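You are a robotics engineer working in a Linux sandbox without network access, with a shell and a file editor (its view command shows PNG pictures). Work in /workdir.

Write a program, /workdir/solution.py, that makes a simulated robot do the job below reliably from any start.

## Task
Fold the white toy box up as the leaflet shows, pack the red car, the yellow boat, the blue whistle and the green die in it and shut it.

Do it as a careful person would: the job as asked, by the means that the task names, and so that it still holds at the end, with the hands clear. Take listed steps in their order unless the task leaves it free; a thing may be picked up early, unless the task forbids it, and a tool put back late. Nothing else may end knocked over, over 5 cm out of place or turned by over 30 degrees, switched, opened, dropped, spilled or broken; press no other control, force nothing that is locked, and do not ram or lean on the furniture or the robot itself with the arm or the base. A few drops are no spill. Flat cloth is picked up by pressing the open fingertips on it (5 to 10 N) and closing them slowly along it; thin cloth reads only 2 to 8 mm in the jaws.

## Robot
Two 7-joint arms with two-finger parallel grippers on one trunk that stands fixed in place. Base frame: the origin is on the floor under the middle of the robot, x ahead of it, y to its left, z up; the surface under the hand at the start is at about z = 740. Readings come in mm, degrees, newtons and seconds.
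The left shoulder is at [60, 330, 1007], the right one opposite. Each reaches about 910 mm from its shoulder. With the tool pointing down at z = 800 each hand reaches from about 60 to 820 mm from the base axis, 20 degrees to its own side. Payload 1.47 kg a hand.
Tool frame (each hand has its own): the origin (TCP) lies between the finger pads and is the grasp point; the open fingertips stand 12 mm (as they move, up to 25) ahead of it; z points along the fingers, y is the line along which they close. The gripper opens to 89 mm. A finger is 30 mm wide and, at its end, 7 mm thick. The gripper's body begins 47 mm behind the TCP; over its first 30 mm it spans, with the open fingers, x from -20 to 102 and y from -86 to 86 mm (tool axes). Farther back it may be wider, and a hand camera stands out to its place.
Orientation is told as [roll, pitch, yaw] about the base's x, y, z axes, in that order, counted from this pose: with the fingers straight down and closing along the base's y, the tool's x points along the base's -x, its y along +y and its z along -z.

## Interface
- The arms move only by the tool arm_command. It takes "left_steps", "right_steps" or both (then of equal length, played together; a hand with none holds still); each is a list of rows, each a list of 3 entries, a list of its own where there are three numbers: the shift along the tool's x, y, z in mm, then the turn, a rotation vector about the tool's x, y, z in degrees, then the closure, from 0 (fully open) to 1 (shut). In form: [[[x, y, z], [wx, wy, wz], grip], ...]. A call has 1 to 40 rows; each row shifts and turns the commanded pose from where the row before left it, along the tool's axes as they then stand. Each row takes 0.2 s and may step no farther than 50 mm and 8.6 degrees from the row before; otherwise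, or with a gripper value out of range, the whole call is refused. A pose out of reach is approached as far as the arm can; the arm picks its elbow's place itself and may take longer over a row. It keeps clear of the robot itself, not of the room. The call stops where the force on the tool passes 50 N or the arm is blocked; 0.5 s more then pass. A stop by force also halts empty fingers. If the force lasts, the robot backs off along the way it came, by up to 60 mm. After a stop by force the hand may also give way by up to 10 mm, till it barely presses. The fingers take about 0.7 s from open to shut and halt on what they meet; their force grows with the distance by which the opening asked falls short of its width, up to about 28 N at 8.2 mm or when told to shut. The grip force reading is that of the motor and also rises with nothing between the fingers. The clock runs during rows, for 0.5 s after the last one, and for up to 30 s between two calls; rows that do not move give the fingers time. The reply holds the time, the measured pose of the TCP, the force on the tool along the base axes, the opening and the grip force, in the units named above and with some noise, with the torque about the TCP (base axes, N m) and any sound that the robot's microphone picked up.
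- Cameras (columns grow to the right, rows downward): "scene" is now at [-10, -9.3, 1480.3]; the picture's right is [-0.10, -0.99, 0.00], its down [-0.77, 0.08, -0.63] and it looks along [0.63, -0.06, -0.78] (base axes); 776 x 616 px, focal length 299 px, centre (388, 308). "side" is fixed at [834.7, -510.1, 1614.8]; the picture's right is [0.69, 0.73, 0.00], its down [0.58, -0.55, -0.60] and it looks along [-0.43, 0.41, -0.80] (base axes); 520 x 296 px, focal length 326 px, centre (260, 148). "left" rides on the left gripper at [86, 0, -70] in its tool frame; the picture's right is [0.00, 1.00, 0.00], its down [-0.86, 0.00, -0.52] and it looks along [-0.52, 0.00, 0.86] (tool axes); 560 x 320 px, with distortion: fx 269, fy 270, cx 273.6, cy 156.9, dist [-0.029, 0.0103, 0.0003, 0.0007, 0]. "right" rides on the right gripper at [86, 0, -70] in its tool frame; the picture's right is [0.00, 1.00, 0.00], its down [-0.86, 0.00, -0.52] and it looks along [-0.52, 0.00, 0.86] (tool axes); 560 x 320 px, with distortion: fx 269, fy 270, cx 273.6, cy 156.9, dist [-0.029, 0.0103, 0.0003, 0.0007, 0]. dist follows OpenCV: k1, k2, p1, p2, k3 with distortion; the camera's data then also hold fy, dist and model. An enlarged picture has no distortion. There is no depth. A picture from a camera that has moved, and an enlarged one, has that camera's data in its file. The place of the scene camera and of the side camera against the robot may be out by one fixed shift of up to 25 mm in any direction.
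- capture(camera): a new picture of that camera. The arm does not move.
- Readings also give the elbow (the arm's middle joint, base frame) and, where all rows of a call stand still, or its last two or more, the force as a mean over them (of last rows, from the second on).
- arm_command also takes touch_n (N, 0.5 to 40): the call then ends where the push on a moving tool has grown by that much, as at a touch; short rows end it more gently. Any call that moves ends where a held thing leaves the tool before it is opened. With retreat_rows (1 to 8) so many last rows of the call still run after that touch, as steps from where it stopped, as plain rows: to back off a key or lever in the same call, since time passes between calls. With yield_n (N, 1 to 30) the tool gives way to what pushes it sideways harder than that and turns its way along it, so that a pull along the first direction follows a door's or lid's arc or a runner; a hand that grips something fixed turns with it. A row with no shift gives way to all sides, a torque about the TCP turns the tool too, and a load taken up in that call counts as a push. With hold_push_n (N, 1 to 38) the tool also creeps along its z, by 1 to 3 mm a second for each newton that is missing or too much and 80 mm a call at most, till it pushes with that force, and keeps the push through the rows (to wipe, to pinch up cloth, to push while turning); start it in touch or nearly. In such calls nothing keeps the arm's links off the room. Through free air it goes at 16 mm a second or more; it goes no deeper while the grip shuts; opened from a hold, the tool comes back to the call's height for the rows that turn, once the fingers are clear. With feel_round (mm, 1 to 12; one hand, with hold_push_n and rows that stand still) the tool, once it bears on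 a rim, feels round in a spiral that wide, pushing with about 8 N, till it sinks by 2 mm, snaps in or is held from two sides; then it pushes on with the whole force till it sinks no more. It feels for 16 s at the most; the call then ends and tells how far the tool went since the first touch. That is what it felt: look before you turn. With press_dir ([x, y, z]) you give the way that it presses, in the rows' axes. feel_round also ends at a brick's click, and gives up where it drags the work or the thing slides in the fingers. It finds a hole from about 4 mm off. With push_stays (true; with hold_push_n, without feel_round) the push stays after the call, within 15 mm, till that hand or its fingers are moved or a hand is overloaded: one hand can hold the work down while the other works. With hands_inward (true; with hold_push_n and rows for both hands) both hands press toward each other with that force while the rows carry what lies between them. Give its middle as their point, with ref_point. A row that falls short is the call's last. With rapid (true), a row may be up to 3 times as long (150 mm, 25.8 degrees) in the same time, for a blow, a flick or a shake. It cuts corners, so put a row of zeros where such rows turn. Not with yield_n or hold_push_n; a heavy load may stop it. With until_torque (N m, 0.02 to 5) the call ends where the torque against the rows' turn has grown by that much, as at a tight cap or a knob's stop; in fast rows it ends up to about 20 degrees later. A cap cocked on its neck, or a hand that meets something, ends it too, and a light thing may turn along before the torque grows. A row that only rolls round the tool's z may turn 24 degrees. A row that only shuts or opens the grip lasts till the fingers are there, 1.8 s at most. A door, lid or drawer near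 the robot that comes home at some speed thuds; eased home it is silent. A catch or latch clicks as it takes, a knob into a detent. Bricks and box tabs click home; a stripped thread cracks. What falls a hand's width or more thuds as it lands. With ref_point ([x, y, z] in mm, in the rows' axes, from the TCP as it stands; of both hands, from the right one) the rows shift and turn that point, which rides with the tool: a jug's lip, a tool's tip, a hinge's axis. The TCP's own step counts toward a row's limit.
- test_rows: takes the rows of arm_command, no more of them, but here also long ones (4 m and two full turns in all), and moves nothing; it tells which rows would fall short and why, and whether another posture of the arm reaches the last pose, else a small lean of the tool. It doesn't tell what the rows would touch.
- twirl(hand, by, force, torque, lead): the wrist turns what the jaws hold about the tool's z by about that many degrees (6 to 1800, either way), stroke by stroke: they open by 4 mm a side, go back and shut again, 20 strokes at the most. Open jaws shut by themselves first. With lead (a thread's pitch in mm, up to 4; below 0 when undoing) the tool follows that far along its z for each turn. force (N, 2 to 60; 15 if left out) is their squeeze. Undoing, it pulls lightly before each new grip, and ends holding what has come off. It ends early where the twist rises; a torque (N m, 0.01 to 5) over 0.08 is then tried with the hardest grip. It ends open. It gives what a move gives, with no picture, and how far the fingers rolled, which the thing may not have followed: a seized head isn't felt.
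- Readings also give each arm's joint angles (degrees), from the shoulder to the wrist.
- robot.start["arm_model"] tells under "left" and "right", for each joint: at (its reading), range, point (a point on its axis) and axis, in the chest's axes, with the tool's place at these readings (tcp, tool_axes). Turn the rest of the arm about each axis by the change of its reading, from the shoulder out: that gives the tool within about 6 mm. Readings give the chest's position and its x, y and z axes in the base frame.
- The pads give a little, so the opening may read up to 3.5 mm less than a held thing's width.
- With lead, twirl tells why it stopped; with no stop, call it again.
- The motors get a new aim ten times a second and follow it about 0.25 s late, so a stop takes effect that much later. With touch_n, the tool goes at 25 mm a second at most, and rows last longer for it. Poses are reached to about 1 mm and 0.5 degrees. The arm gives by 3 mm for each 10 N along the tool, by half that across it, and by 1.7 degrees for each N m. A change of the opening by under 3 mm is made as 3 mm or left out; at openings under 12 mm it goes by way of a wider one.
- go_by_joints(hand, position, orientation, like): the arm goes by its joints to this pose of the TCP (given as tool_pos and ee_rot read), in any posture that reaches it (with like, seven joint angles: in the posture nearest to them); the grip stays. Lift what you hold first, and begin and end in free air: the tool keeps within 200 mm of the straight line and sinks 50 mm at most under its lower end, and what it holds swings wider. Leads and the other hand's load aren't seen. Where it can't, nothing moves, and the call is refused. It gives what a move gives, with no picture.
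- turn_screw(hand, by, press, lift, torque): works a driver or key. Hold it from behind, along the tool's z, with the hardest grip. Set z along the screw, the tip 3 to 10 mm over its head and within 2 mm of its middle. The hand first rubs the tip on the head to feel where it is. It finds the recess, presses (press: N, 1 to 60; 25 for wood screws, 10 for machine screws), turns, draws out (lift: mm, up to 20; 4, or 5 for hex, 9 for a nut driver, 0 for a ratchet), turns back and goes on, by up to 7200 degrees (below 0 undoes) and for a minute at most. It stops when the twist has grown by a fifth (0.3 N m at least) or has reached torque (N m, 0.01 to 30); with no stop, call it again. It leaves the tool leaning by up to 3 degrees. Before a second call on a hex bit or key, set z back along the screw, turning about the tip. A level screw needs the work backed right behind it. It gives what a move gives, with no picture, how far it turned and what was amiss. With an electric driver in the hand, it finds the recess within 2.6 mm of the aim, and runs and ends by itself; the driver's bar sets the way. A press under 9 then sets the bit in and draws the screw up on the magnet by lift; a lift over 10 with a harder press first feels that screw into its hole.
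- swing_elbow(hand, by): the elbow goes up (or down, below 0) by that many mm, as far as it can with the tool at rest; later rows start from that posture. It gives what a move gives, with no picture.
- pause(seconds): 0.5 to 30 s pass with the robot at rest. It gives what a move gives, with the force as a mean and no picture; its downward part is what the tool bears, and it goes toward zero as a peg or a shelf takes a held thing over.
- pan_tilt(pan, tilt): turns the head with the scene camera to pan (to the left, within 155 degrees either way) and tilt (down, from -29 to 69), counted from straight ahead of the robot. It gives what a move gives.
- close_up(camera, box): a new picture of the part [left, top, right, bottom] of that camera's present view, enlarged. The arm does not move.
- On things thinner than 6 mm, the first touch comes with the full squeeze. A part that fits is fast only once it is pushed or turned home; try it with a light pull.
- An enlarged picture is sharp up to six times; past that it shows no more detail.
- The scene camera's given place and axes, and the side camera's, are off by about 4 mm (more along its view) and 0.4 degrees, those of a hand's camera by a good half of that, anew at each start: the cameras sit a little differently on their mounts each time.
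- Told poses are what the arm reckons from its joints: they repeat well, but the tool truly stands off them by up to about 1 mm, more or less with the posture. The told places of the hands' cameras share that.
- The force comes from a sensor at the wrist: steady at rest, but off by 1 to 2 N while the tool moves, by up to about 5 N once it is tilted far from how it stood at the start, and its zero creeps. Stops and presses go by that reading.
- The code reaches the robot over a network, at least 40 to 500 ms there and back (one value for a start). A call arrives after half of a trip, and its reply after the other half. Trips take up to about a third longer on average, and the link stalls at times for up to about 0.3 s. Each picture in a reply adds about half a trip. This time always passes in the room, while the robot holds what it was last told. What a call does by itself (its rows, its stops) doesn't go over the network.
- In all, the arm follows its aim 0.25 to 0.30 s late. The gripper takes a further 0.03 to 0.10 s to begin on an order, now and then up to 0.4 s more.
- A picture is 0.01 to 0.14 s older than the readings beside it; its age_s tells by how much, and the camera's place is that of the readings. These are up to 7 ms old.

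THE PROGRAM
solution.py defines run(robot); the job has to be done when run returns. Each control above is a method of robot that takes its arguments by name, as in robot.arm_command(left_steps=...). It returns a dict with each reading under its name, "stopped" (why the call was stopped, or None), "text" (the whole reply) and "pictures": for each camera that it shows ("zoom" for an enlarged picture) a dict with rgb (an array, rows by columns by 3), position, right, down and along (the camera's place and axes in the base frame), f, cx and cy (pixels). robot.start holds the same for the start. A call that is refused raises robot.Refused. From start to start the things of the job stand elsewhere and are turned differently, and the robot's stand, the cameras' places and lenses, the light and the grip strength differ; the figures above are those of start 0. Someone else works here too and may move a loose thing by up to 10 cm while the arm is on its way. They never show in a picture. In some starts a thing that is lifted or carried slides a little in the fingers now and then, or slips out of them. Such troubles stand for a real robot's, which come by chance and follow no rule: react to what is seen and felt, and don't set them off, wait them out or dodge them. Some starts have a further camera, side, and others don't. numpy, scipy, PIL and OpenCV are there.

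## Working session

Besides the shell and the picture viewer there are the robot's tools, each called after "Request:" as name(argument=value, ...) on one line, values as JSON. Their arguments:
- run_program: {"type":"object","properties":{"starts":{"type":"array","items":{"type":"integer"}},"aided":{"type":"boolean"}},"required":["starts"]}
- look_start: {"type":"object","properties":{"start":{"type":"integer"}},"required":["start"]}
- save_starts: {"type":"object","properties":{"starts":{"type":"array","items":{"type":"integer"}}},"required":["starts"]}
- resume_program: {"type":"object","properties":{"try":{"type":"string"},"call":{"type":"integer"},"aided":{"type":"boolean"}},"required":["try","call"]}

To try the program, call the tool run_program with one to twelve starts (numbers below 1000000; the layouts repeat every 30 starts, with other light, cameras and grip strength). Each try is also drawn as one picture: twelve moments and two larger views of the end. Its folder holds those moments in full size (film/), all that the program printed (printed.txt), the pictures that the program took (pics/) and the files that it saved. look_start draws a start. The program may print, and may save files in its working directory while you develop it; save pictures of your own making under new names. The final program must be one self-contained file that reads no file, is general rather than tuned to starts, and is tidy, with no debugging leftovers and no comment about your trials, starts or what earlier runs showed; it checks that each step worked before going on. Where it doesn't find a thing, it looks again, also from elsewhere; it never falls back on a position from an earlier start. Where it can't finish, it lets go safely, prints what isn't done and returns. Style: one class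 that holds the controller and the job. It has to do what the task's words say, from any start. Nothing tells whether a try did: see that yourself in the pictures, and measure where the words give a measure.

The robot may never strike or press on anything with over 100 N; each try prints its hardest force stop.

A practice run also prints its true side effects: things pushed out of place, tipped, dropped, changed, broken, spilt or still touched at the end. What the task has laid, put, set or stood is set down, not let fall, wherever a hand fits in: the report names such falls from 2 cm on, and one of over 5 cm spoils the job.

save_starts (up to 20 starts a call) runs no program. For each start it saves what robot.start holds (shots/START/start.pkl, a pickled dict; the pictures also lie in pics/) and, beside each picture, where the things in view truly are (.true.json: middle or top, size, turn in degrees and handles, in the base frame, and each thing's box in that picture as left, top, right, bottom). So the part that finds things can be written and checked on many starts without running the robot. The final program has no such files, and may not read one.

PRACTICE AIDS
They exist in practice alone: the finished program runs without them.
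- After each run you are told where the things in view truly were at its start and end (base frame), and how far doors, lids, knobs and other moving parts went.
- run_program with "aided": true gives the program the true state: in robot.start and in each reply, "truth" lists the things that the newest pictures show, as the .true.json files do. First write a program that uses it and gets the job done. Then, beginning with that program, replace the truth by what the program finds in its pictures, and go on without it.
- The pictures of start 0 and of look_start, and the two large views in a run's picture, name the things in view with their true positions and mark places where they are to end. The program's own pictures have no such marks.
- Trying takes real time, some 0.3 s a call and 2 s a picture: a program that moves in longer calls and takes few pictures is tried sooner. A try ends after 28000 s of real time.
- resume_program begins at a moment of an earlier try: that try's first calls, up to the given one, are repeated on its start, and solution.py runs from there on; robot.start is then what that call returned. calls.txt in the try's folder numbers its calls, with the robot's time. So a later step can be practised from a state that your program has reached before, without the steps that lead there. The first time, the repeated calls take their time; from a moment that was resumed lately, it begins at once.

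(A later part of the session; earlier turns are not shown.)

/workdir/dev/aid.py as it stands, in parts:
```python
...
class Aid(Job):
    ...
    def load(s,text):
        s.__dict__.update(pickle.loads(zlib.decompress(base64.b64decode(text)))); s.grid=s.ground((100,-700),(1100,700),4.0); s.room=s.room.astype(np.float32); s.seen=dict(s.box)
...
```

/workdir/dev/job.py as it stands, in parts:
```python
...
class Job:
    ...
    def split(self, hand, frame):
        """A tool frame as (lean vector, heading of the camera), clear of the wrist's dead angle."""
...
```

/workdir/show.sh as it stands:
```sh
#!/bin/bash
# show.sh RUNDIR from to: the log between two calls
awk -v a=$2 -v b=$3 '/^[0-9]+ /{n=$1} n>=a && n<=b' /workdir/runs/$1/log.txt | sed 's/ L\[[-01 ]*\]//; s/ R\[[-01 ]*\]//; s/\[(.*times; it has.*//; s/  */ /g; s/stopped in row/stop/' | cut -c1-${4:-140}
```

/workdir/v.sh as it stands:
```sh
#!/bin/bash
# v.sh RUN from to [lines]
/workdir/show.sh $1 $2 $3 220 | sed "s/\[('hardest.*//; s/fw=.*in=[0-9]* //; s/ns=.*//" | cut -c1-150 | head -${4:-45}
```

```bash
cd /workdir && grep -n "^STEP" runs/073_start14/log.txt | head -14; ./v.sh 073_start14 31 110 90
```

```text
1:STEP 0 at call 0, 0s: find the blank and the toys
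38:STEP 1 at call 42, 59s: fold up the near side
101:STEP 2 at call 113, 168s: fold up the far side
132:STEP 3 at call 143, 227s: fold in the front ears
158:STEP 4 at call 168, 286s: fold in the back ears
184:STEP 5 at call 193, 349s: fold and lock the front wall
247:STEP 6 at call 255, 467s: fold up the back wall and lid
269:STEP 7 at call 276, 515s: fold the lid's flap
302:STEP 8 at call 308, 580s: fold the near wing
333:STEP 9 at call 338, 639s: fold the far wing
362:STEP 10 at call 365, 696s: stand the box on its floor
374:STEP 11 at call 376, 719s: pack the red car
493:STEP 11 at call 500, 909s: pack the red car
614:STEP 11 at call 626, 1099s: pack the red car
31 59s go_by_joints r[-193.7 398.5 279.9] w0.0 e336 
 SEE 32 scene 0.88 [603.5 80. 268.6] err[-11.5 -1. -0.4] 
 TOY 36 scene red car misfit 0.57 [688.8 454.2] err[-14.2 -9.8 0.9]
 TOY 38 scene yellow boat misfit 0.32 [ 818.3 -257.6] err[-5.7 5.4 -2.7]
 TOY 40 scene blue whistle misfit 0.20 [ 523.4 -269.5] err[-4.6 5.5 -1.4]
 TOY 42 scene green die misfit 0.23 [606.6 402.7] err[-1.4 -1.3 -4. ]
 table 741.0 edge 461 mount [13.7 1. -1.8 -0.1 0.6 0.4] goal {'x': np.float64(557.0), 'y': np.float64(50.0), 'yaw': np.float64(-90.0)}
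STEP 1 at call 42, 59s: fold up the near side
 TOY 44 scene red car misfit 0.56 [688.6 454.2] err[-14.4 -9.8 0.9]
 TOY 46 scene yellow boat misfit 0.29 [ 818.3 -257.6] err[-5.7 5.4 0.5]
 TOY 48 scene blue whistle misfit 0.20 [ 523.3 -269.5] err[-4.7 5.5 -2.4]
 TOY 50 scene blue whistle misfit 0.18 [ 523.4 -269.5] err[-4.6 5.5 -0.7]
51 68s go_by_joints r[-87.3 353.6 139.8] w0.0 e322 
52 70s r[-86.7 352.4 93.1] w47.9 e320 
 TOY 53 right blue whistle misfit 0.04 [ 521.6 -271.7] err[-6.4 3.3 16. ]
54 72s r[-87.6 354.9 31.3] w47.9 e315 
55 74s r[-88.2 354.9 3.3] w47.9 e313 
56 76s r[-88.4 355. 1.5] w0.0 e313 
Trying again: the fingers missed the blue whistle
57 77s r[-88.3 354.9 0.9] w11.9 e313 
58 79s r[-87.2 354.6 61. ] w11.9 e317 
59 80s r[-88.6 354.2 138.2] w11.9 e321 
60 82s go_by_joints r[-209.2 398.5 280. ] w11.9 e337 
 TOY 62 scene blue whistle misfit 0.22 [ 497.3 -330.1] err[-3.7 5.9 -0.3]
 TOY 64 scene green die misfit 0.23 [606.5 402.6] err[-1.5 -1.4 -3.8]
 SEE 65 scene 0.99 [615.1 82. 269.2] err[0.1 1. 0.2] 
66 89s go_by_joints r[ 50.2 39.7 140.7] w11.9 e237 R[-2 -2 -2] 
67 92s r[49.4 40.6 8. ] w0.0 e227 R[-2 -2 -2] 
68 94s r[49.5 40.8 1.9] w0.0 e231 R[-5 -3 29] box[615 82 741] 179/0 
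69 95s r[49.5 40.8 1.9] w0.0 e231 R[-6 -4 34] 
 SEE 70 scene 1.00 [615.5 82.2 269.2] err[0.5 0.2 0.2] 
71 97s go_by_joints l[-157.1 -20.2 140.2] w0.0 e299 R[-6 -4 35] 
72 100s l[-156.9 -20.5 2.8] w0.0 e262 R[-6 -4 34] 
73 102s l[-157.6 -20.2 -0.3] w0.0 e261 L[0 1 3] R[-6 -4 34] 
74 103s l[-156.2 -19.6 0.1] w0.0 e260 L[-2 1 4] R[-6 -3 34] box[616 82 741] 179/0 
75 104s l[-153.8 -19.1 -0.2] w0.0 e260 L[-2 0 4] R[-6 -4 34] 
76 106s l[-152.7 -19.3 -0.3] w0.0 e260 L[-4 1 6] R[-6 -3 34] 
77 107s l[-152.6 -19.3 -0.2] w0.0 e260 L[-9 0 6] R[-5 -3 34] 
78 108s l[-152.4 -19.4 -0.2] w0.0 e260 L[-10 0 7] R[-5 -3 34] 
79 109s l[-152.7 -19.6 0. ] w0.0 e260 L[-10 1 2] R[-5 -3 34] 
80 110s l[-151.9 -20.1 0.5] w0.0 e260 R[-5 -3 34] 
81 111s l[-151.5 -20.3 3.2] w0.0 e260 R[-4 -3 33] Rs=4 
82 112s l[-149.8 -20.6 11.8] w0.0 e263 L[-10 2 0] R[-4 -2 33] Rs=13 box[617 82 741] 179/0 
83 114s l[-146. -20.9 22.5] w0.0 e265 L[-9 2 2] R[-3 -2 33] Rs=26 
84 116s l[-139.2 -20.5 32.9] w0.0 e267 L[-7 2 3] R[-3 -2 33] Rs=40 
85 118s l[-88.7 -19.9 44.5] w0.0 e261 R[-4 -2 34] Rs=105 
86 119s l[-154.1 -19.3 32.6] w0.0 e271 R[-3 -2 33] Rs=51 
87 122s l[-67. -20.3 23.8] w0.0 e254 L[-5 1 5] R[-3 -2 33] Rbe=-12 Rs=145 Rfe=-12 
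88 131s pause L[-4 0 3] R[-3 -2 33] Rbe=-23 Rs=147 Rfe=-23 
89 134s l[-153.5 -20.6 18.8] w0.0 e267 R[-3 -2 33] Rbe=-9 Rs=87 Rfe=-9 
90 135s l[-153.3 -21.4 140.3] w0.0 e298 R[-3 -2 33] 
91 137s go_by_joints l[-218.2 -227.5 280. ] w0.0 e334 R[-3 -2 33] 
92 140s r[49.1 40.6 23. ] w0.0 e229 R[-2 -1 -2] box[615 81 741] 179/0 
93 142s r[ 49.4 40.8 137.9] w0.0 e238 R[-2 -1 -2] 
94 146s go_by_joints r[-210.1 398.6 279.6] w0.0 e335 
 SEE 95 scene 0.99 [615.4 81.6 268.7] err[ 0.4 0.6 -0.3] 
 SEE 96 scene 0.98 [615.4 81.6 268.7] err[ 0.4 0.6 -0.3] 
 TOY 98 scene red car misfit 0.57 [688.8 454.6] err[-14.2 -9.4 0.9]
 TOY 100 scene yellow boat misfit 0.32 [ 818.3 -257.6] err[-5.7 5.4 -3.8]
 TOY 102 scene blue whistle misfit 0.22 [ 497.4 -330.1] err[-3.6 5.9 -0.6]
 TOY 104 scene green die misfit 0.24 [606.5 402.7] err[-1.5 -1.3 -4. ]
 SEE 105 scene 0.99 [615.4 81.6 268.7] err[ 0.4 0.6 -0.3] 
106 156s go_by_joints l[-84.7 -0.5 139.5] w0.0 e267 
107 158s l[-84.6 0.1 21.4] w36.0 e246 
108 160s l[-84.7 0.1 20.9] w2.2 e246 Rs=94 
109 162s l[-142. 35.3 21. ] w2.2 e242 box[557 49 741] 180/0 
110 163s l[-141.9 35.2 21.3] w36.0 e242 Rs=87 
```

```bash
cd /workdir && ./v.sh 073_start14 366 412 70; ls runs/073_start14 | head -30; ls runs/073_start14/pics | sed -n 1,200p | tr '\n' ' ' | cut -c1-1500
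```

```text
367 702s go_by_joints r[-85.6 41.2 219.2] w0.0 e283 
368 705s r[-86.8 41.3 126.9] w29.9 e265 
369 706s r[-86.5 26.1 73.7] w29.9 e245 
370 708s r[-86.5 26.1 73.7] w2.2 e245 
371 711s r[-86.4 -9.7 27.7] w2.2 e123 R[1 2 2] bw=36 box[567 49 742] -179/0 
372 712s r[-86.5 -9.7 27.4] w24.1 e124 R[1 2 2] box[567 49 741] -180/0 
373 713s r[-86.5 -35.1 80.5] w24.1 e119 R[1 2 1] 
374 715s r[-86.8 -35.9 234.6] w24.1 e113 R[1 2 2] 
375 719s go_by_joints r[-170.7 362. 280.4] w24.1 e334 
 SEE 376 scene 0.91 [566.5 50.2 270.6] err[-0.5 1.2 0.6] bw=35 flap=81 
STEP 11 at call 376, 719s: pack the red car
 TOY 378 scene red car misfit 0.58 [688.9 454.4] err[-14.1 -9.6 0.9]
 SEE 379 scene 0.91 [566.3 50.3 270.6] err[-0.7 1.3 0.6] bw=35 flap=81 
 TOY 381 scene red car misfit 0.59 [689. 454.5] err[-14. -9.5 0.9]
382 726s go_by_joints l[ 148.4 -362.2 235.1] w0.0 e285 
383 729s l[ 148.4 -362.7 93.4] w51.8 e287 
 TOY 384 left red car misfit 0.14 [701.2 465.6] err[-1.8 1.6 0.9]
385 731s l[ 144.4 -400.9 40.8] w51.8 e299 
386 733s l[ 138.9 -413.7 18. ] w51.8 e301 L[ 1 -1 2] 
387 734s l[ 138.4 -415.6 15.2] w0.0 e300 
Trying again: the fingers missed the red car
388 735s l[ 138.3 -415.9 14.8] w11.9 e300 
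389 737s l[ 150.5 -386.6 64.5] w11.9 e298 
390 738s l[ 148.8 -387. 154.9] w11.9 e310 [('left hand out of reach, approached as fa', 'row 3 (row 3: the arm is stretched; short by 12.0 mm and 0.0 
391 741s go_by_joints l[-164.3 -264.6 280.4] w11.9 e335 
 TOY 393 scene red car misfit 0.99 [679. 471.5] err[-14. -15.5 -2.1]
394 744s go_by_joints l[ 177.6 -247.8 260. ] w11.9 e320 
395 745s l[ 177.3 -247.8 259.8] w0.0 e320 
 TOY 396 left red car misfit 0.14 [692.3 487.9] err[-0.7 0.9 1.6]
397 748s go_by_joints l[-162.7 -264.7 280.1] w0.0 e334 
 SEE 398 scene 0.91 [566.4 50.3 270.6] err[-0.6 1.3 0.6] bw=35 flap=81 
 TOY 400 scene red car misfit 0.48 [680.4 477.1] err[-12.6 -9.9 0.3]
401 752s go_by_joints l[ 94.7 -389.1 234.3] w0.0 e316 
402 755s l[ 96. -389. 101.3] w76.0 e306 
 TOY 403 left red car misfit 0.10 [693.1 488.1] err[0.1 1.1 6. ]
404 757s l[ 124.4 -424.4 47.5] w76.0 e309 
405 760s l[ 132.5 -436.2 23.6] w76.0 e313 L[ 1 -1 2] 
406 761s l[ 135. -440.5 15.8] w0.0 e313 
Trying again: the fingers missed the red car
407 762s l[ 135. -440.7 15.1] w11.9 e313 
408 765s l[ 118. -414.8 67.6] w11.9 e301 
409 766s l[ 116.5 -414.6 235.5] w11.9 e317 
410 768s go_by_joints l[-163.7 -264.9 280.5] w11.9 e334 
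412 771s go_by_joints l[ 177.5 -247.5 259.9] w11.9 e321 
calls.txt
film
film.png
fit004.jpg
fit013.jpg
fit017.jpg
fit021.jpg
fit026.jpg
fit030.jpg
fit032.jpg
fit065.jpg
fit070.jpg
fit095.jpg
fit096.jpg
fit105.jpg
fit113.jpg
fit114.jpg
fit119.jpg
fit143.jpg
fit144.jpg
fit149.jpg
fit168.jpg
fit169.jpg
fit174.jpg
fit193.jpg
fit194.jpg
fit199.jpg
fit255.jpg
fit256.jpg
fit257.jpg
000_left.json 000_left.png 000_right.json 000_right.png 000_scene.json 000_scene.png 000_side.json 000_side.png 004_scene.json 004_scene.png 005_zoom.json 005_zoom.png 016_zoom.json 016_zoom.png 021_left.json 021_left.png 026_left.json 026_left.png 033_right.json 033_right.png 038_right.json 038_right.png 041_zoom.json 041_zoom.png 042_zoom.json 042_zoom.png 043_scene.json 043_scene.png 044_scene.json 044_scene.png 045_zoom.json 045_zoom.png 046_scene.json 046_scene.png 047_zoom.json 047_zoom.png 048_scene.json 048_scene.png 049_zoom.json 049_zoom.png 050_scene.json 050_scene.png 051_zoom.json 051_zoom.png 052_scene.json 052_scene.png 053_zoom.json 053_zoom.png 054_scene.json 054_scene.png 055_zoom.json 055_zoom.png 056_scene.json 056_scene.png 057_zoom.json 057_zoom.png 058_scene.json 058_scene.png 059_zoom.json 059_zoom.png 062_right.json 062_right.png 073_scene.json 073_scene.png 074_zoom.json 074_zoom.png 075_scene.json 075_scene.png 076_zoom.json 076_zoom.png 077_zoom.json 077_zoom.png 084_zoom.json 084_zoom.png 115_zoom.json 115_zoom.png 116_zoom.json 116_zoom.png 118_scene.json 118_scene.png 119_zoom.json 119_zoom.png 120_scene.json 120_scene.png 121_zoom.json 121_zoom.png 122_scene.json 122_scene.png 123_zoom.json 123_zoom.png 124_scene.json 124_scene.png 125_zoom.json 125_zoom.png 126_zoom.json 126_zoom.png 135_zoom.json 135_zoom.png 137_zoom.json 137_zoom.png 143_zoom.json 143_zoom.png 171_zoom.json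 171_zoom.png 172_zoom.json 172_zoom.png 178_zoom.json 178_zoom.png 
```

```bash
cd /workdir && ls runs/073_start14/pics | grep left.png | tr '\n' ' '; python3 - <<'EOF'
import cv2,glob,numpy as np
fs=sorted(glob.glob('/workdir/runs/073_start14/pics/*_left.png'))[3:7]
ims=[cv2.imread(f) for f in fs]
print(fs)
sc=cv2.imread('/workdir/runs/073_start14/pics/043_scene.png')
top=np.hstack(ims[:2]); bot=np.hstack(ims[2:4])
o=np.vstack([top,bot]); sc=cv2.resize(sc,(int(sc.shape[1]*640/sc.shape[0]),640))
cv2.imwrite('/tmp/a.png',np.hstack([o,sc]))
EOF
```

```text
000_left.png 021_left.png 026_left.png 432_left.png 444_left.png 451_left.png 462_left.png 469_left.png 473_left.png 484_left.png 490_left.png 494_left.png 505_left.png 511_left.png 515_left.png 526_left.png 532_left.png 536_left.png 547_left.png 552_left.png 558_left.png 562_left.png 573_left.png 579_left.png 583_left.png 593_left.png 599_left.png 603_left.png 613_left.png 619_left.png 623_left.png 633_left.png 639_left.png 643_left.png 653_left.png 659_left.png 663_left.png 673_left.png 678_left.png 684_left.png 688_left.png 698_left.png 704_left.png 708_left.png 718_left.png 724_left.png 728_left.png 738_left.png 744_left.png 748_left.png 758_left.png 764_left.png 768_left.png 778_left.png 784_left.png 788_left.png 798_left.png ['/workdir/runs/073_start14/pics/432_left.png', '/workdir/runs/073_start14/pics/444_left.png', '/workdir/runs/073_start14/pics/451_left.png', '/workdir/runs/073_start14/pics/462_left.png']
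```

View /tmp/a.png

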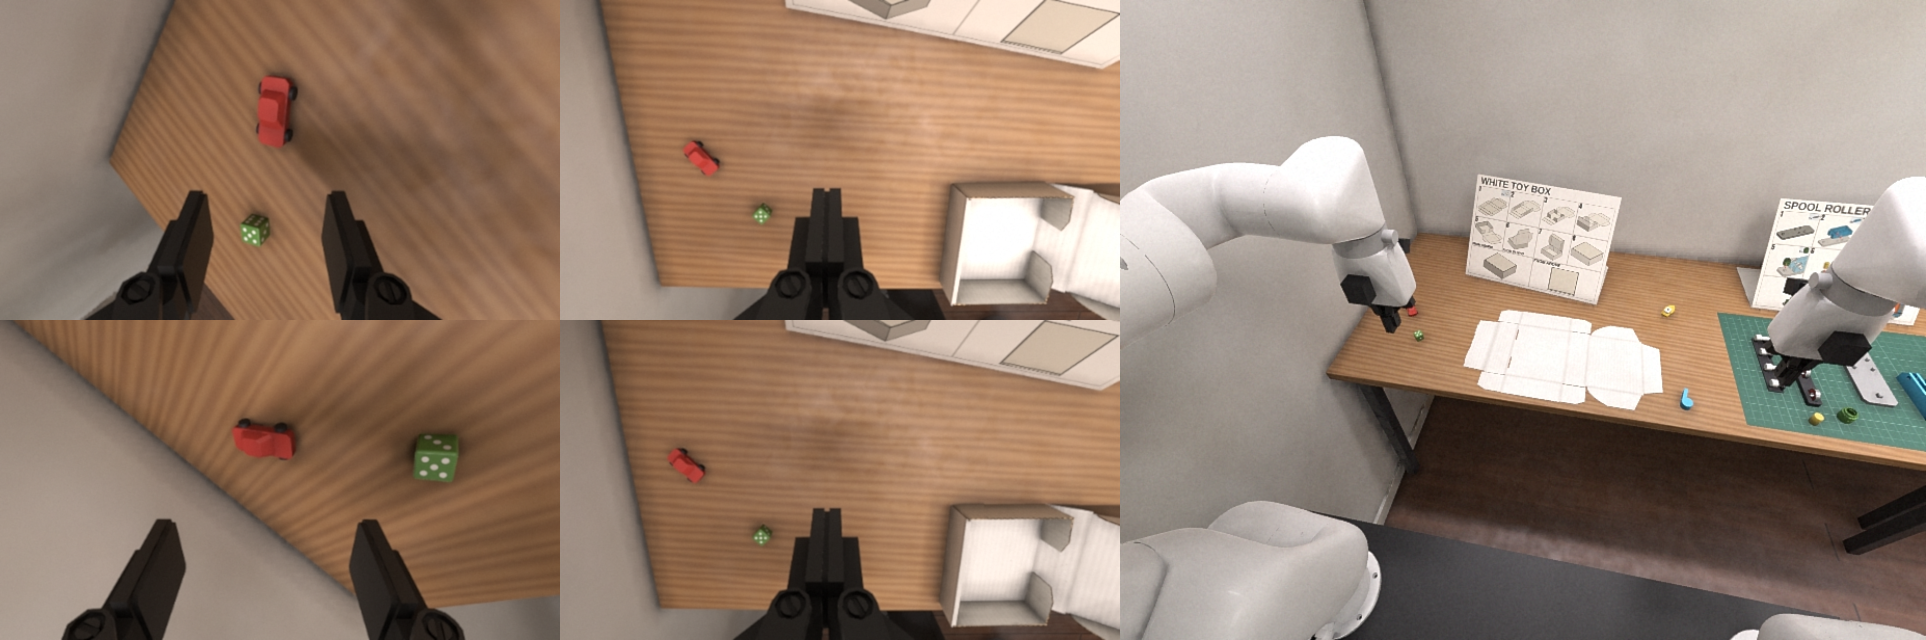

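```bash
cd /workdir && ls shots | tr '\n' ' '; python3 - <<'EOF'
import json,glob,os
for n in range(20):
    f=glob.glob(f'/workdir/shots/{n}/**/*scene*.true.json',recursive=True)
    if not f: print(n,'none'); continue
    T=json.load(open(f[0]))
    T=T if isinstance(T,list) else T.get('things',T)
    out=[]
    for t in T:
        if t['name'] in('red car','yellow boat','blue whistle','green die','white toy box'): out.append('%s(%d,%d,%d)'%(t['name'].split()[-1][:4],t['centre'][0],t['centre'][1],t['yaw']))
    print(n,' '.join(out))
EOF
cat /tmp/s7.py | head -40
```

```text
0 1 10 11 12 13 14 15 16 17 18 19 2 3 4 5 6 7 8 9 0 box(565,-50,146) car(571,210,-88) boat(433,-435,126) whis(682,-296,-176) die(551,407,160)
1 box(557,73,179) car(514,417,-73) boat(820,-345,-41) whis(647,-408,-94) die(678,366,95)
2 box(606,-5,148) car(650,374,-139) boat(559,-332,-19) whis(683,-329,87) die(503,163,130)
3 box(623,91,143) car(635,339,76) boat(590,-243,-100) whis(502,-234,153) die(513,366,-104)
4 box(528,-16,-5) car(402,342,-80) boat(594,-256,-21) whis(733,-248,135) die(527,325,-95)
5 box(627,62,172) car(632,335,4) boat(690,-357,-102) whis(816,-241,102) die(635,275,13)
6 box(565,76,-164) car(403,69,112) boat(738,-352,125) whis(681,-280,130) die(541,306,176)
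7 box(596,38,-180) car(589,310,68) boat(404,-240,-148) whis(438,-395,125) die(761,361,-149)
8 box(591,186,159) car(703,428,12) boat(696,-179,-80) whis(530,-194,92) die(439,272,-20)
9 box(499,52,6) car(674,319,123) boat(725,-340,122) whis(470,-367,-24) die(690,408,-21)
10 box(590,180,151) car(652,471,-91) boat(560,-195,-119) whis(704,-268,70) die(582,395,11)
11 box(526,55,-150) car(775,404,167) boat(439,-159,104) whis(805,-176,62) die(467,384,-172)
12 box(553,47,-171) car(541,370,126) boat(698,-386,34) whis(650,-324,177) die(518,260,82)
13 box(416,-34,-160) car(420,374,-160) boat(664,-239,-44) whis(324,-376,-75) die(499,242,-19)
14 box(615,82,179) car(703,464,-144) boat(824,-263,-36) whis(528,-275,-16) die(608,404,45)
15 box(661,72,161) car(638,365,-111) boat(506,-19,30) whis(591,-335,161) die(556,454,-153)
16 box(612,48,177) car(690,305,59) boat(521,-322,27) whis(411,7,69) die(428,402,22)
17 box(554,-29,10) car(594,323,152) boat(559,-297,-81) whis(484,-306,146) die(680,380,-37)
18 box(642,101,158) car(711,370,82) boat(514,-292,115) whis(622,-399,-19) die(520,342,163)
19 box(556,162,-171) car(721,357,129) boat(630,-226,31) whis(458,-311,18) die(450,386,118)
import sys,pickle,zlib,base64,numpy as np,cv2,glob
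exec(open('/workdir/dev/job.py').read())
class R: start=pickle.load(open('/workdir/shots/0/start.pkl','rb'))
out=[]
for k,run in enumerate(sys.argv[1:]):
    j=Job(R); j.__dict__.update(pickle.loads(zlib.decompress(base64.b64decode(open('/workdir/runs/%s/state01.txt'%run).read())))); j.grid=j.ground((100,-700),(1100,700),4.0); j.room=j.room.astype(np.float32)
    goal=j.work_place()
    swept = np.bitwise_or.reduce([j.silhouette(m, 1e5 * UP, j.grid) for m in j.slide_way(goal)])
    crowding = 4 * cv2.distanceTransform(1 - swept, cv2.DIST_L2, 5)
    im=np.zeros(swept.shape+(3,),np.uint8)+np.minimum(j.room,150)[...,None].astype(np.uint8)
    im[swept>0]=(200,200,200)
    def line(f,v,c): im[abs(f-v)<2.1]=c
    line(crowding,72,(0,0,255)); line(crowding,90,(0,0,160)); line(j.room,95,(255,255,255)); line(j.grid[...,0],j.edge+70,(255,255,0))
    for h in HANDS:
        for v in (280,680): line(np.linalg.norm((j.grid-SHOULDER[h])[...,:2],axis=-1),v,(0,160,0))
    for n,(p,a) in j.toys.items(): im[np.linalg.norm(j.grid-p,axis=-1)<16]={'r':(0,0,255),'y':(0,255,255),'b':(255,0,0),'g':(0,255,0)}[n[0]]
    for n in TOYS:
        if j.on_map(crowding,j.toys[n][0])<=72:
            p=j.free_spot(n,crowding); print(run,n,j.toys[n][0][:2].round(),p[:2],'crowd %.0f room %.0f'%(j.on_map(crowding,p),j.on_map(j.room,p)),'reach %.0f'%np.linalg.norm((p-SHOULDER[j.nearest_hand(p)])[:2]),'edge',p[0]-j.edge); j.toys[n]=(p,j.toys[n][1])
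            im[np.linalg.norm(j.grid-p,axis=-1)<9]=(255,0,255)
    im=cv2.resize(im[::-1,::-1],None,fx=2,fy=2,interpolation=0)
    p=cv2.imread(sorted(glob.glob('/workdir/runs/%s/pics/*scene.png'%run))[1])[60:560]
    out.append(np.hstack([im,p]))
cv2.imwrite('/tmp/s7.png',np.vstack(out))
```

```bash
cd /workdir && ./v.sh 073_start39 440 470 50; ./v.sh 073_start31 375 400 40
```

```text
440 889s r[33.5 33.3 2.7] w23.5 e221 R[-1 -1 2] 
441 890s r[33.6 32.4 2.1] w35.6 e221 box[480 -50 741] 0/0 
442 892s r[33. 32.8 86.3] w35.6 e241 
443 894s r[ 32.1 32.4 234.2] w35.6 e262 
444 897s go_by_joints r[ -78.2 -265.5 279.1] w35.6 e334 
 TOY 446 scene blue whistle misfit 0.22 [514.9 -18.3] err[3.9 2.7 8. ]
STEP 14 at call 446, 897s: pack the green die
 TOY 448 scene green die misfit 0.32 [691. 405.9] err[ 1. -2.1 73. ]
 SEE 449 scene 0.96 [479.4 -49. 89.6] err[-0.6 1. -0.4] bw=35 flap=81 
 TOY 451 scene green die misfit 0.33 [691.1 406. ] err[ 1.1 -2. 73. ]
452 904s go_by_joints l[193.8 431.3 234.4] w40.5 e325 
453 907s l[194.8 430.9 94.1] w44.4 e322 
 TOY none green die
Trying again: the hand camera does not show the green die
455 908s l[194.7 431. 94.2] w44.4 e322 
456 910s l[184.4 414.1 149.8] w44.4 e319 
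457 912s l[184.8 414.3 233.6] w44.4 e319 
458 914s go_by_joints l[-82. 361.6 280.6] w44.4 e335 
 TOY 460 scene green die misfit 0.32 [691.1 406. ] err[ 1.1 -2. 73. ]
 SEE 461 scene 0.96 [479.4 -49. 89.6] err[-0.6 1. -0.4] bw=35 flap=81 
 TOY 463 scene green die misfit 0.33 [691.1 406. ] err[ 1.1 -2. 73. ]
464 919s go_by_joints l[193.7 430.8 234.4] w44.4 e324 
465 922s l[193.9 431.7 94.4] w44.4 e322 
 TOY none green die
Trying again: the hand camera does not show the green die
467 923s l[193.8 431.3 94.4] w44.4 e322 
468 925s l[184.5 414.8 150.2] w44.4 e319 
469 927s l[184.3 415.2 232.7] w44.4 e320 
470 930s go_by_joints l[-82.4 361.8 279.3] w44.4 e335 
 TOY 472 scene green die misfit 0.34 [691. 405.9] err[ 1. -2.1 71.7]
 SEE 473 scene 0.96 [479.4 -49. 89.6] err[-0.6 1. -0.4] bw=35 flap=81 
 TOY 475 scene green die misfit 0.33 [691.1 405.9] err[ 1.1 -2.1 71.7]
381 722s go_by_joints l[ 3.9 -334.8 235. ] w0.0 e328 
382 725s l[ 5. -334.4 92.9] w52.1 e329 
 TOY 383 left red car misfit 0.17 [515.4 413.2] err[ 1.4 -3.8 0.2]
384 727s l[ 4.6 -351.9 33.7] w52.1 e333 
385 729s l[ 2.6 -359.6 7. ] w52.1 e339 
386 730s l[ 2.4 -360.6 5. ] w28.1 e339 L[ 1 -1 2] 
387 735s l[ 36.8 -22.3 53.6] w28.3 e281 L[-5 4 28] top=89 fw=90 box[520 -8 741] 175/0 
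Trying again: the left hand did not get there: 19 mm short
388 736s l[ 37.1 -22.6 52.6] w28.3 e281 L[0 0 2] fw=90 box[519 -10 741] 174/0 stop 2 (left hand): the force on the tool passed its limit a 
389 737s l[ 37. -22.7 53.5] w40.3 e281 box[519 -10 741] 175/0 
390 738s l[ 37.1 -22.8 138.6] w40.3 e289 
391 740s l[ 37. -22.1 234. ] w40.3 e292 
392 742s go_by_joints l[-114.6 -261.2 280. ] w40.3 e334 
 TOY 394 scene red car misfit 0.90 [567.4 75. ] err[19.4 4. 80.5]
395 745s go_by_joints l[ 176.1 -246. 260.1] w40.3 e324 
396 746s l[ 175.1 -246.2 260.5] w0.0 e324 
 TOY 397 left red car misfit 0.03 [532.6 54.1] err[-15.4 -16.9 -31. ]
398 749s go_by_joints l[-113.6 -261.4 280.4] w0.0 e333 
STEP 12 at call 398, 749s: pack the yellow boat
 TOY 400 scene yellow boat misfit 0.32 [ 813.3 -341.4] err[-6.7 3.6 -4. ]
 SEE 401 scene 0.14 [523.8 53. 266.8] err[ 4.8 63. 1.8] bw=36 flap=81 
 SEE 401 scene 0.25 [524.3 43.3 264. ] err[ 5.3 53.3 -1. ] lid=36 flap=81 
 SEE 401 scene 0.25 [524.2 42.7 264. ] err[ 5.2 52.7 -1. ] lid=37 flap=81 
 SEE 403 scene 0.91 [518.9 -9.3 264.5] err[-0.1 0.7 -0.5] bw=35 flap=81 
 TOY 405 scene yellow boat misfit 0.32 [ 813.4 -341.5] err[-6.6 3.5 -4. ]
```

```bash
cd /workdir && sed -n '/^387 /,/^388 /p' runs/073_start31/log.txt | cut -c1-400; grep -n "^38[5-8]" runs/073_start31/calls.txt | cut -c1-600; python3 - <<'EOF'
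import cv2,glob,numpy as np
fs=sorted(glob.glob('/workdir/runs/073_start39/pics/*_left.png'))
print([f[-12:] for f in fs])
a=[cv2.imread(f) for f in fs[3:7]]
fs=sorted(glob.glob('/workdir/runs/073_start31/pics/*_left.png'))
print([f[-12:] for f in fs][:12])
b=[cv2.imread(f) for f in fs[3:5]]+[cv2.imread(f) for f in fs[7:9]]
cv2.imwrite('/tmp/a.png',np.vstack([np.hstack(a[:2]),np.hstack(a[2:4]),np.hstack(b[:2]),np.hstack(b[2:])]))
EOF
```

```text
387 735s l[ 36.8 -22.3  53.6] w28.3 e281 L[-5  4 28] R[0 0 0] top=89 fw=90 box[520  -8 741] 175/0  
Trying again: the left hand did not get there: 19 mm short
388 736s l[ 37.1 -22.6  52.6] w28.3 e281 L[0 0 2] R[0 0 0] fw=90 box[519 -10 741] 174/0 stopped in row 2 (left hand): the force on the tool passed its limit a 
385:385 729.0 s arm_command
386:386 730.4 s arm_command
387:387 734.9 s arm_command
388:388 736.0 s arm_command
['000_left.png', '021_left.png', '026_left.png', '427_left.png', '501_left.png', '513_left.png', '525_left.png', '537_left.png', '549_left.png', '561_left.png', '575_left.png', '587_left.png', '599_left.png', '611_left.png', '623_left.png', '635_left.png', '649_left.png', '661_left.png', '673_left.png', '685_left.png', '697_left.png', '709_left.png']
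['000_left.png', '021_left.png', '026_left.png', '006_left.png', '014_left.png', '021_left.png', '029_left.png', '033_left.png', '042_left.png', '050_left.png', '057_left.png', '065_left.png']
```

View /tmp/a.png

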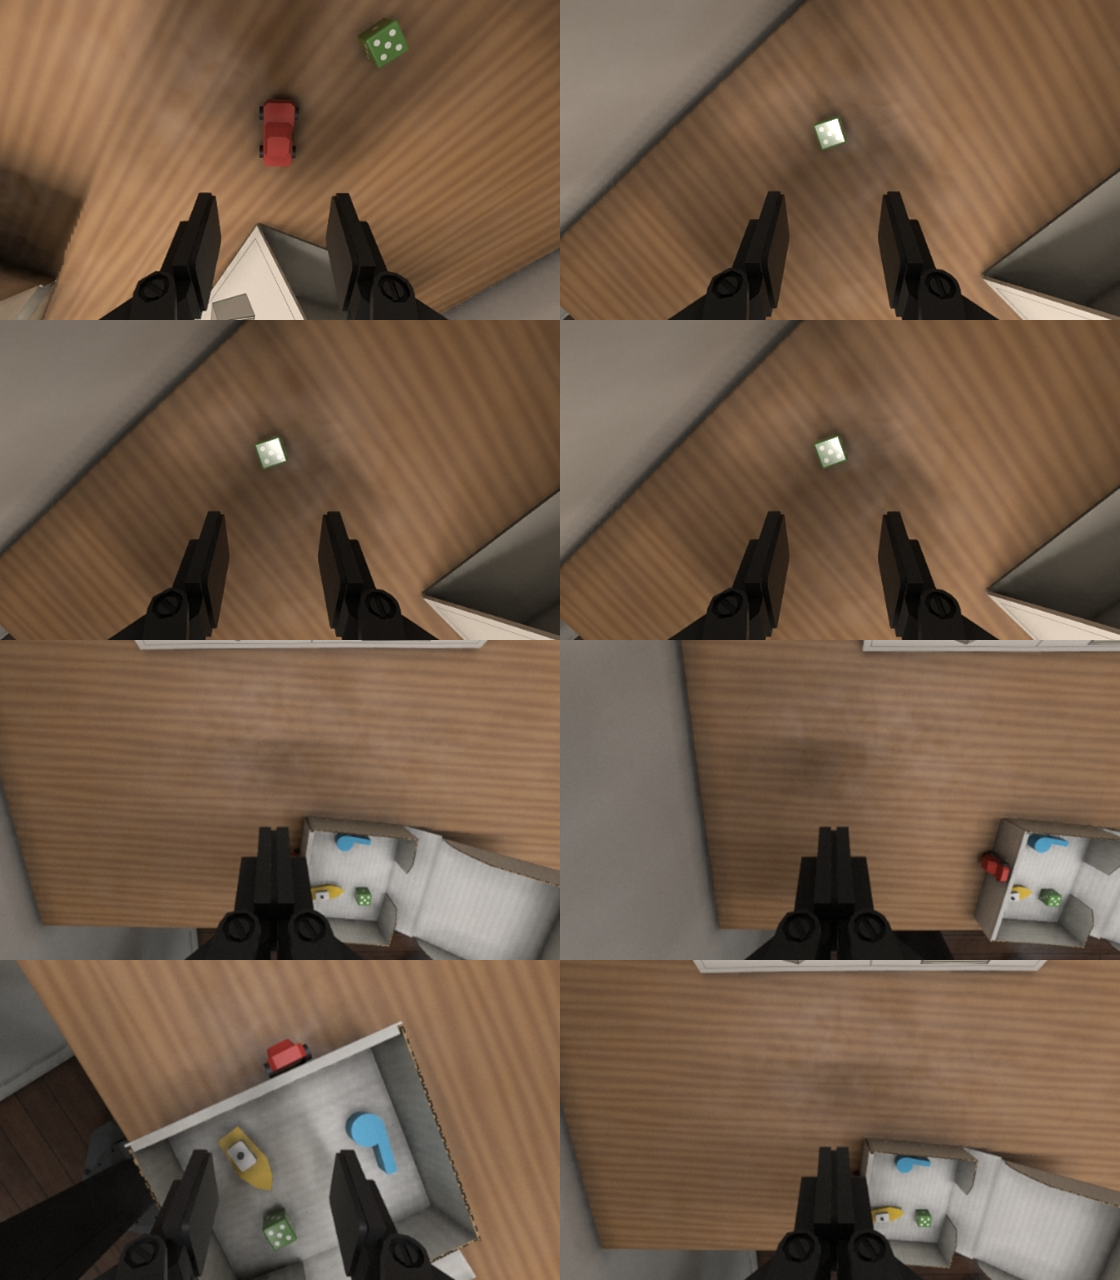

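```bash
cd /workdir && for d in runs/0[5-7]*; do awk -v d=$(basename $d) '/^STEP/{st=$2; nm=$0} /^[0-9]+ /{n=$1} /slipped out/{print d, "s" st, "c" n, $0}' $d/log.txt 2>/dev/null; done | head -40; for r in 18:412:425 35:420:432 42:432:445; do IFS=: read a b c <<<$r; ./v.sh 073_start$a $b $c 20; echo; done
```

```text
061_start3 s12 c414 Trying again: the toy slipped out
061_start3 s12 c477 Trying again: the toy slipped out
063_start11 s11 c419 Trying again: the toy slipped out
063_start3 s1 c86 Trying again: the toy slipped out
063_start7 s13 c425 Trying again: the toy slipped out
063_start7 s13 c446 Trying again: the toy slipped out
073_start18 s13 c423 Trying again: the toy slipped out
073_start31 s13 c433 Trying again: the toy slipped out
073_start35 s13 c430 Trying again: the toy slipped out
073_start39 s13 c423 Trying again: the toy slipped out
073_start42 s13 c443 Trying again: the toy slipped out
073_start47 s6 c291 Trying again: the tray slipped out of the fingers
416 787s go_by_joints r[110.4 424.1 235.2] w37.1 e326 
417 789s r[109.7 424.7 96.1] w47.9 e327 
 TOY 418 right blue whistle misfit 0.03 [ 617.9 -395. ] err[-4.1 4. 19. ]
419 791s r[103.5 440.2 36.1] w47.9 e337 
420 794s r[103. 447.2 8.3] w47.9 e339 
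421 795s r[103.1 447.6 6.4] w25.9 e339 
422 797s r[138.7 356.3 82.4] w0.0 e309 stop 9 (right hand): the held thing left the tool; the comma 
423 803s r[31.5 32.7 34.6] w0.0 e199 
Trying again: the toy slipped out
424 804s r[31.4 32.9 33.6] w11.9 e199 
425 806s r[31.8 33.2 94.3] w11.9 e211 

423 726s go_by_joints r[231.1 292.4 236.5] w36.7 e289 
424 728s r[231.1 292.1 96.4] w48.0 e284 
 TOY 425 right blue whistle misfit 0.05 [ 813.6 -246.6] err[-2.4 -5.6 26.9]
426 730s r[246.8 300.5 35.3] w48.0 e308 
427 732s r[251.5 296.2 8.4] w48.0 e306 
428 733s r[252.4 296.4 6.9] w25.5 e306 R[0 0 2] 
429 736s r[159.2 189.8 81.5] w0.0 e248 stop 10 (right hand): the held thing left the tool; the comm 
430 739s r[32.1 33.5 34.7] w0.0 e182 
Trying again: the toy slipped out
431 740s r[32.2 33.3 34.3] w12.1 e182 
432 742s r[31.6 33.8 93.9] w12.1 e191 

436 735s go_by_joints r[131.3 376.5 234.9] w37.2 e328 
437 738s r[133.8 377.5 91.3] w48.0 e327 
 TOY 438 right blue whistle misfit 0.11 [ 656. -325.7] err[ 6. -1.7 3. ]
439 740s r[136.8 377.7 30.2] w48.0 e328 
440 741s r[136.4 377.9 1.9] w48.0 e328 
441 743s r[136.5 377.4 0.4] w24.0 e328 
442 747s r[186.4 123.3 67.5] w0.0 e210 stop 21 (right hand): the held thing left the tool; the comm 
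443 750s r[31.7 33. 23.2] w0.0 e179 
Trying again: the toy slipped out
444 751s r[31.8 32.7 22.6] w12.0 e179 
445 753s r[31.6 33.3 82.2] w12.0 e193 
```

```bash
cd /workdir && python3 - <<'EOF'
import cv2,glob,numpy as np
tiles=[]
for run in ('073_start18','073_start35','073_start42','073_start43'):
    row=[]
    for h in ('left','right'):
        for f in sorted(glob.glob('/workdir/runs/%s/pics/*_%s.png'%(run,h)))[3:]:
            im=cv2.imread(f)[70:200,210:340]
            row.append(cv2.resize(im,None,fx=2.4,fy=2.4,interpolation=cv2.INTER_CUBIC))
    row=(row+[row[0]*0]*6)[:6]
    tiles.append(np.hstack(row))
cv2.imwrite('/tmp/a.png',np.vstack(tiles))
EOF
```

```text
(no output)
```

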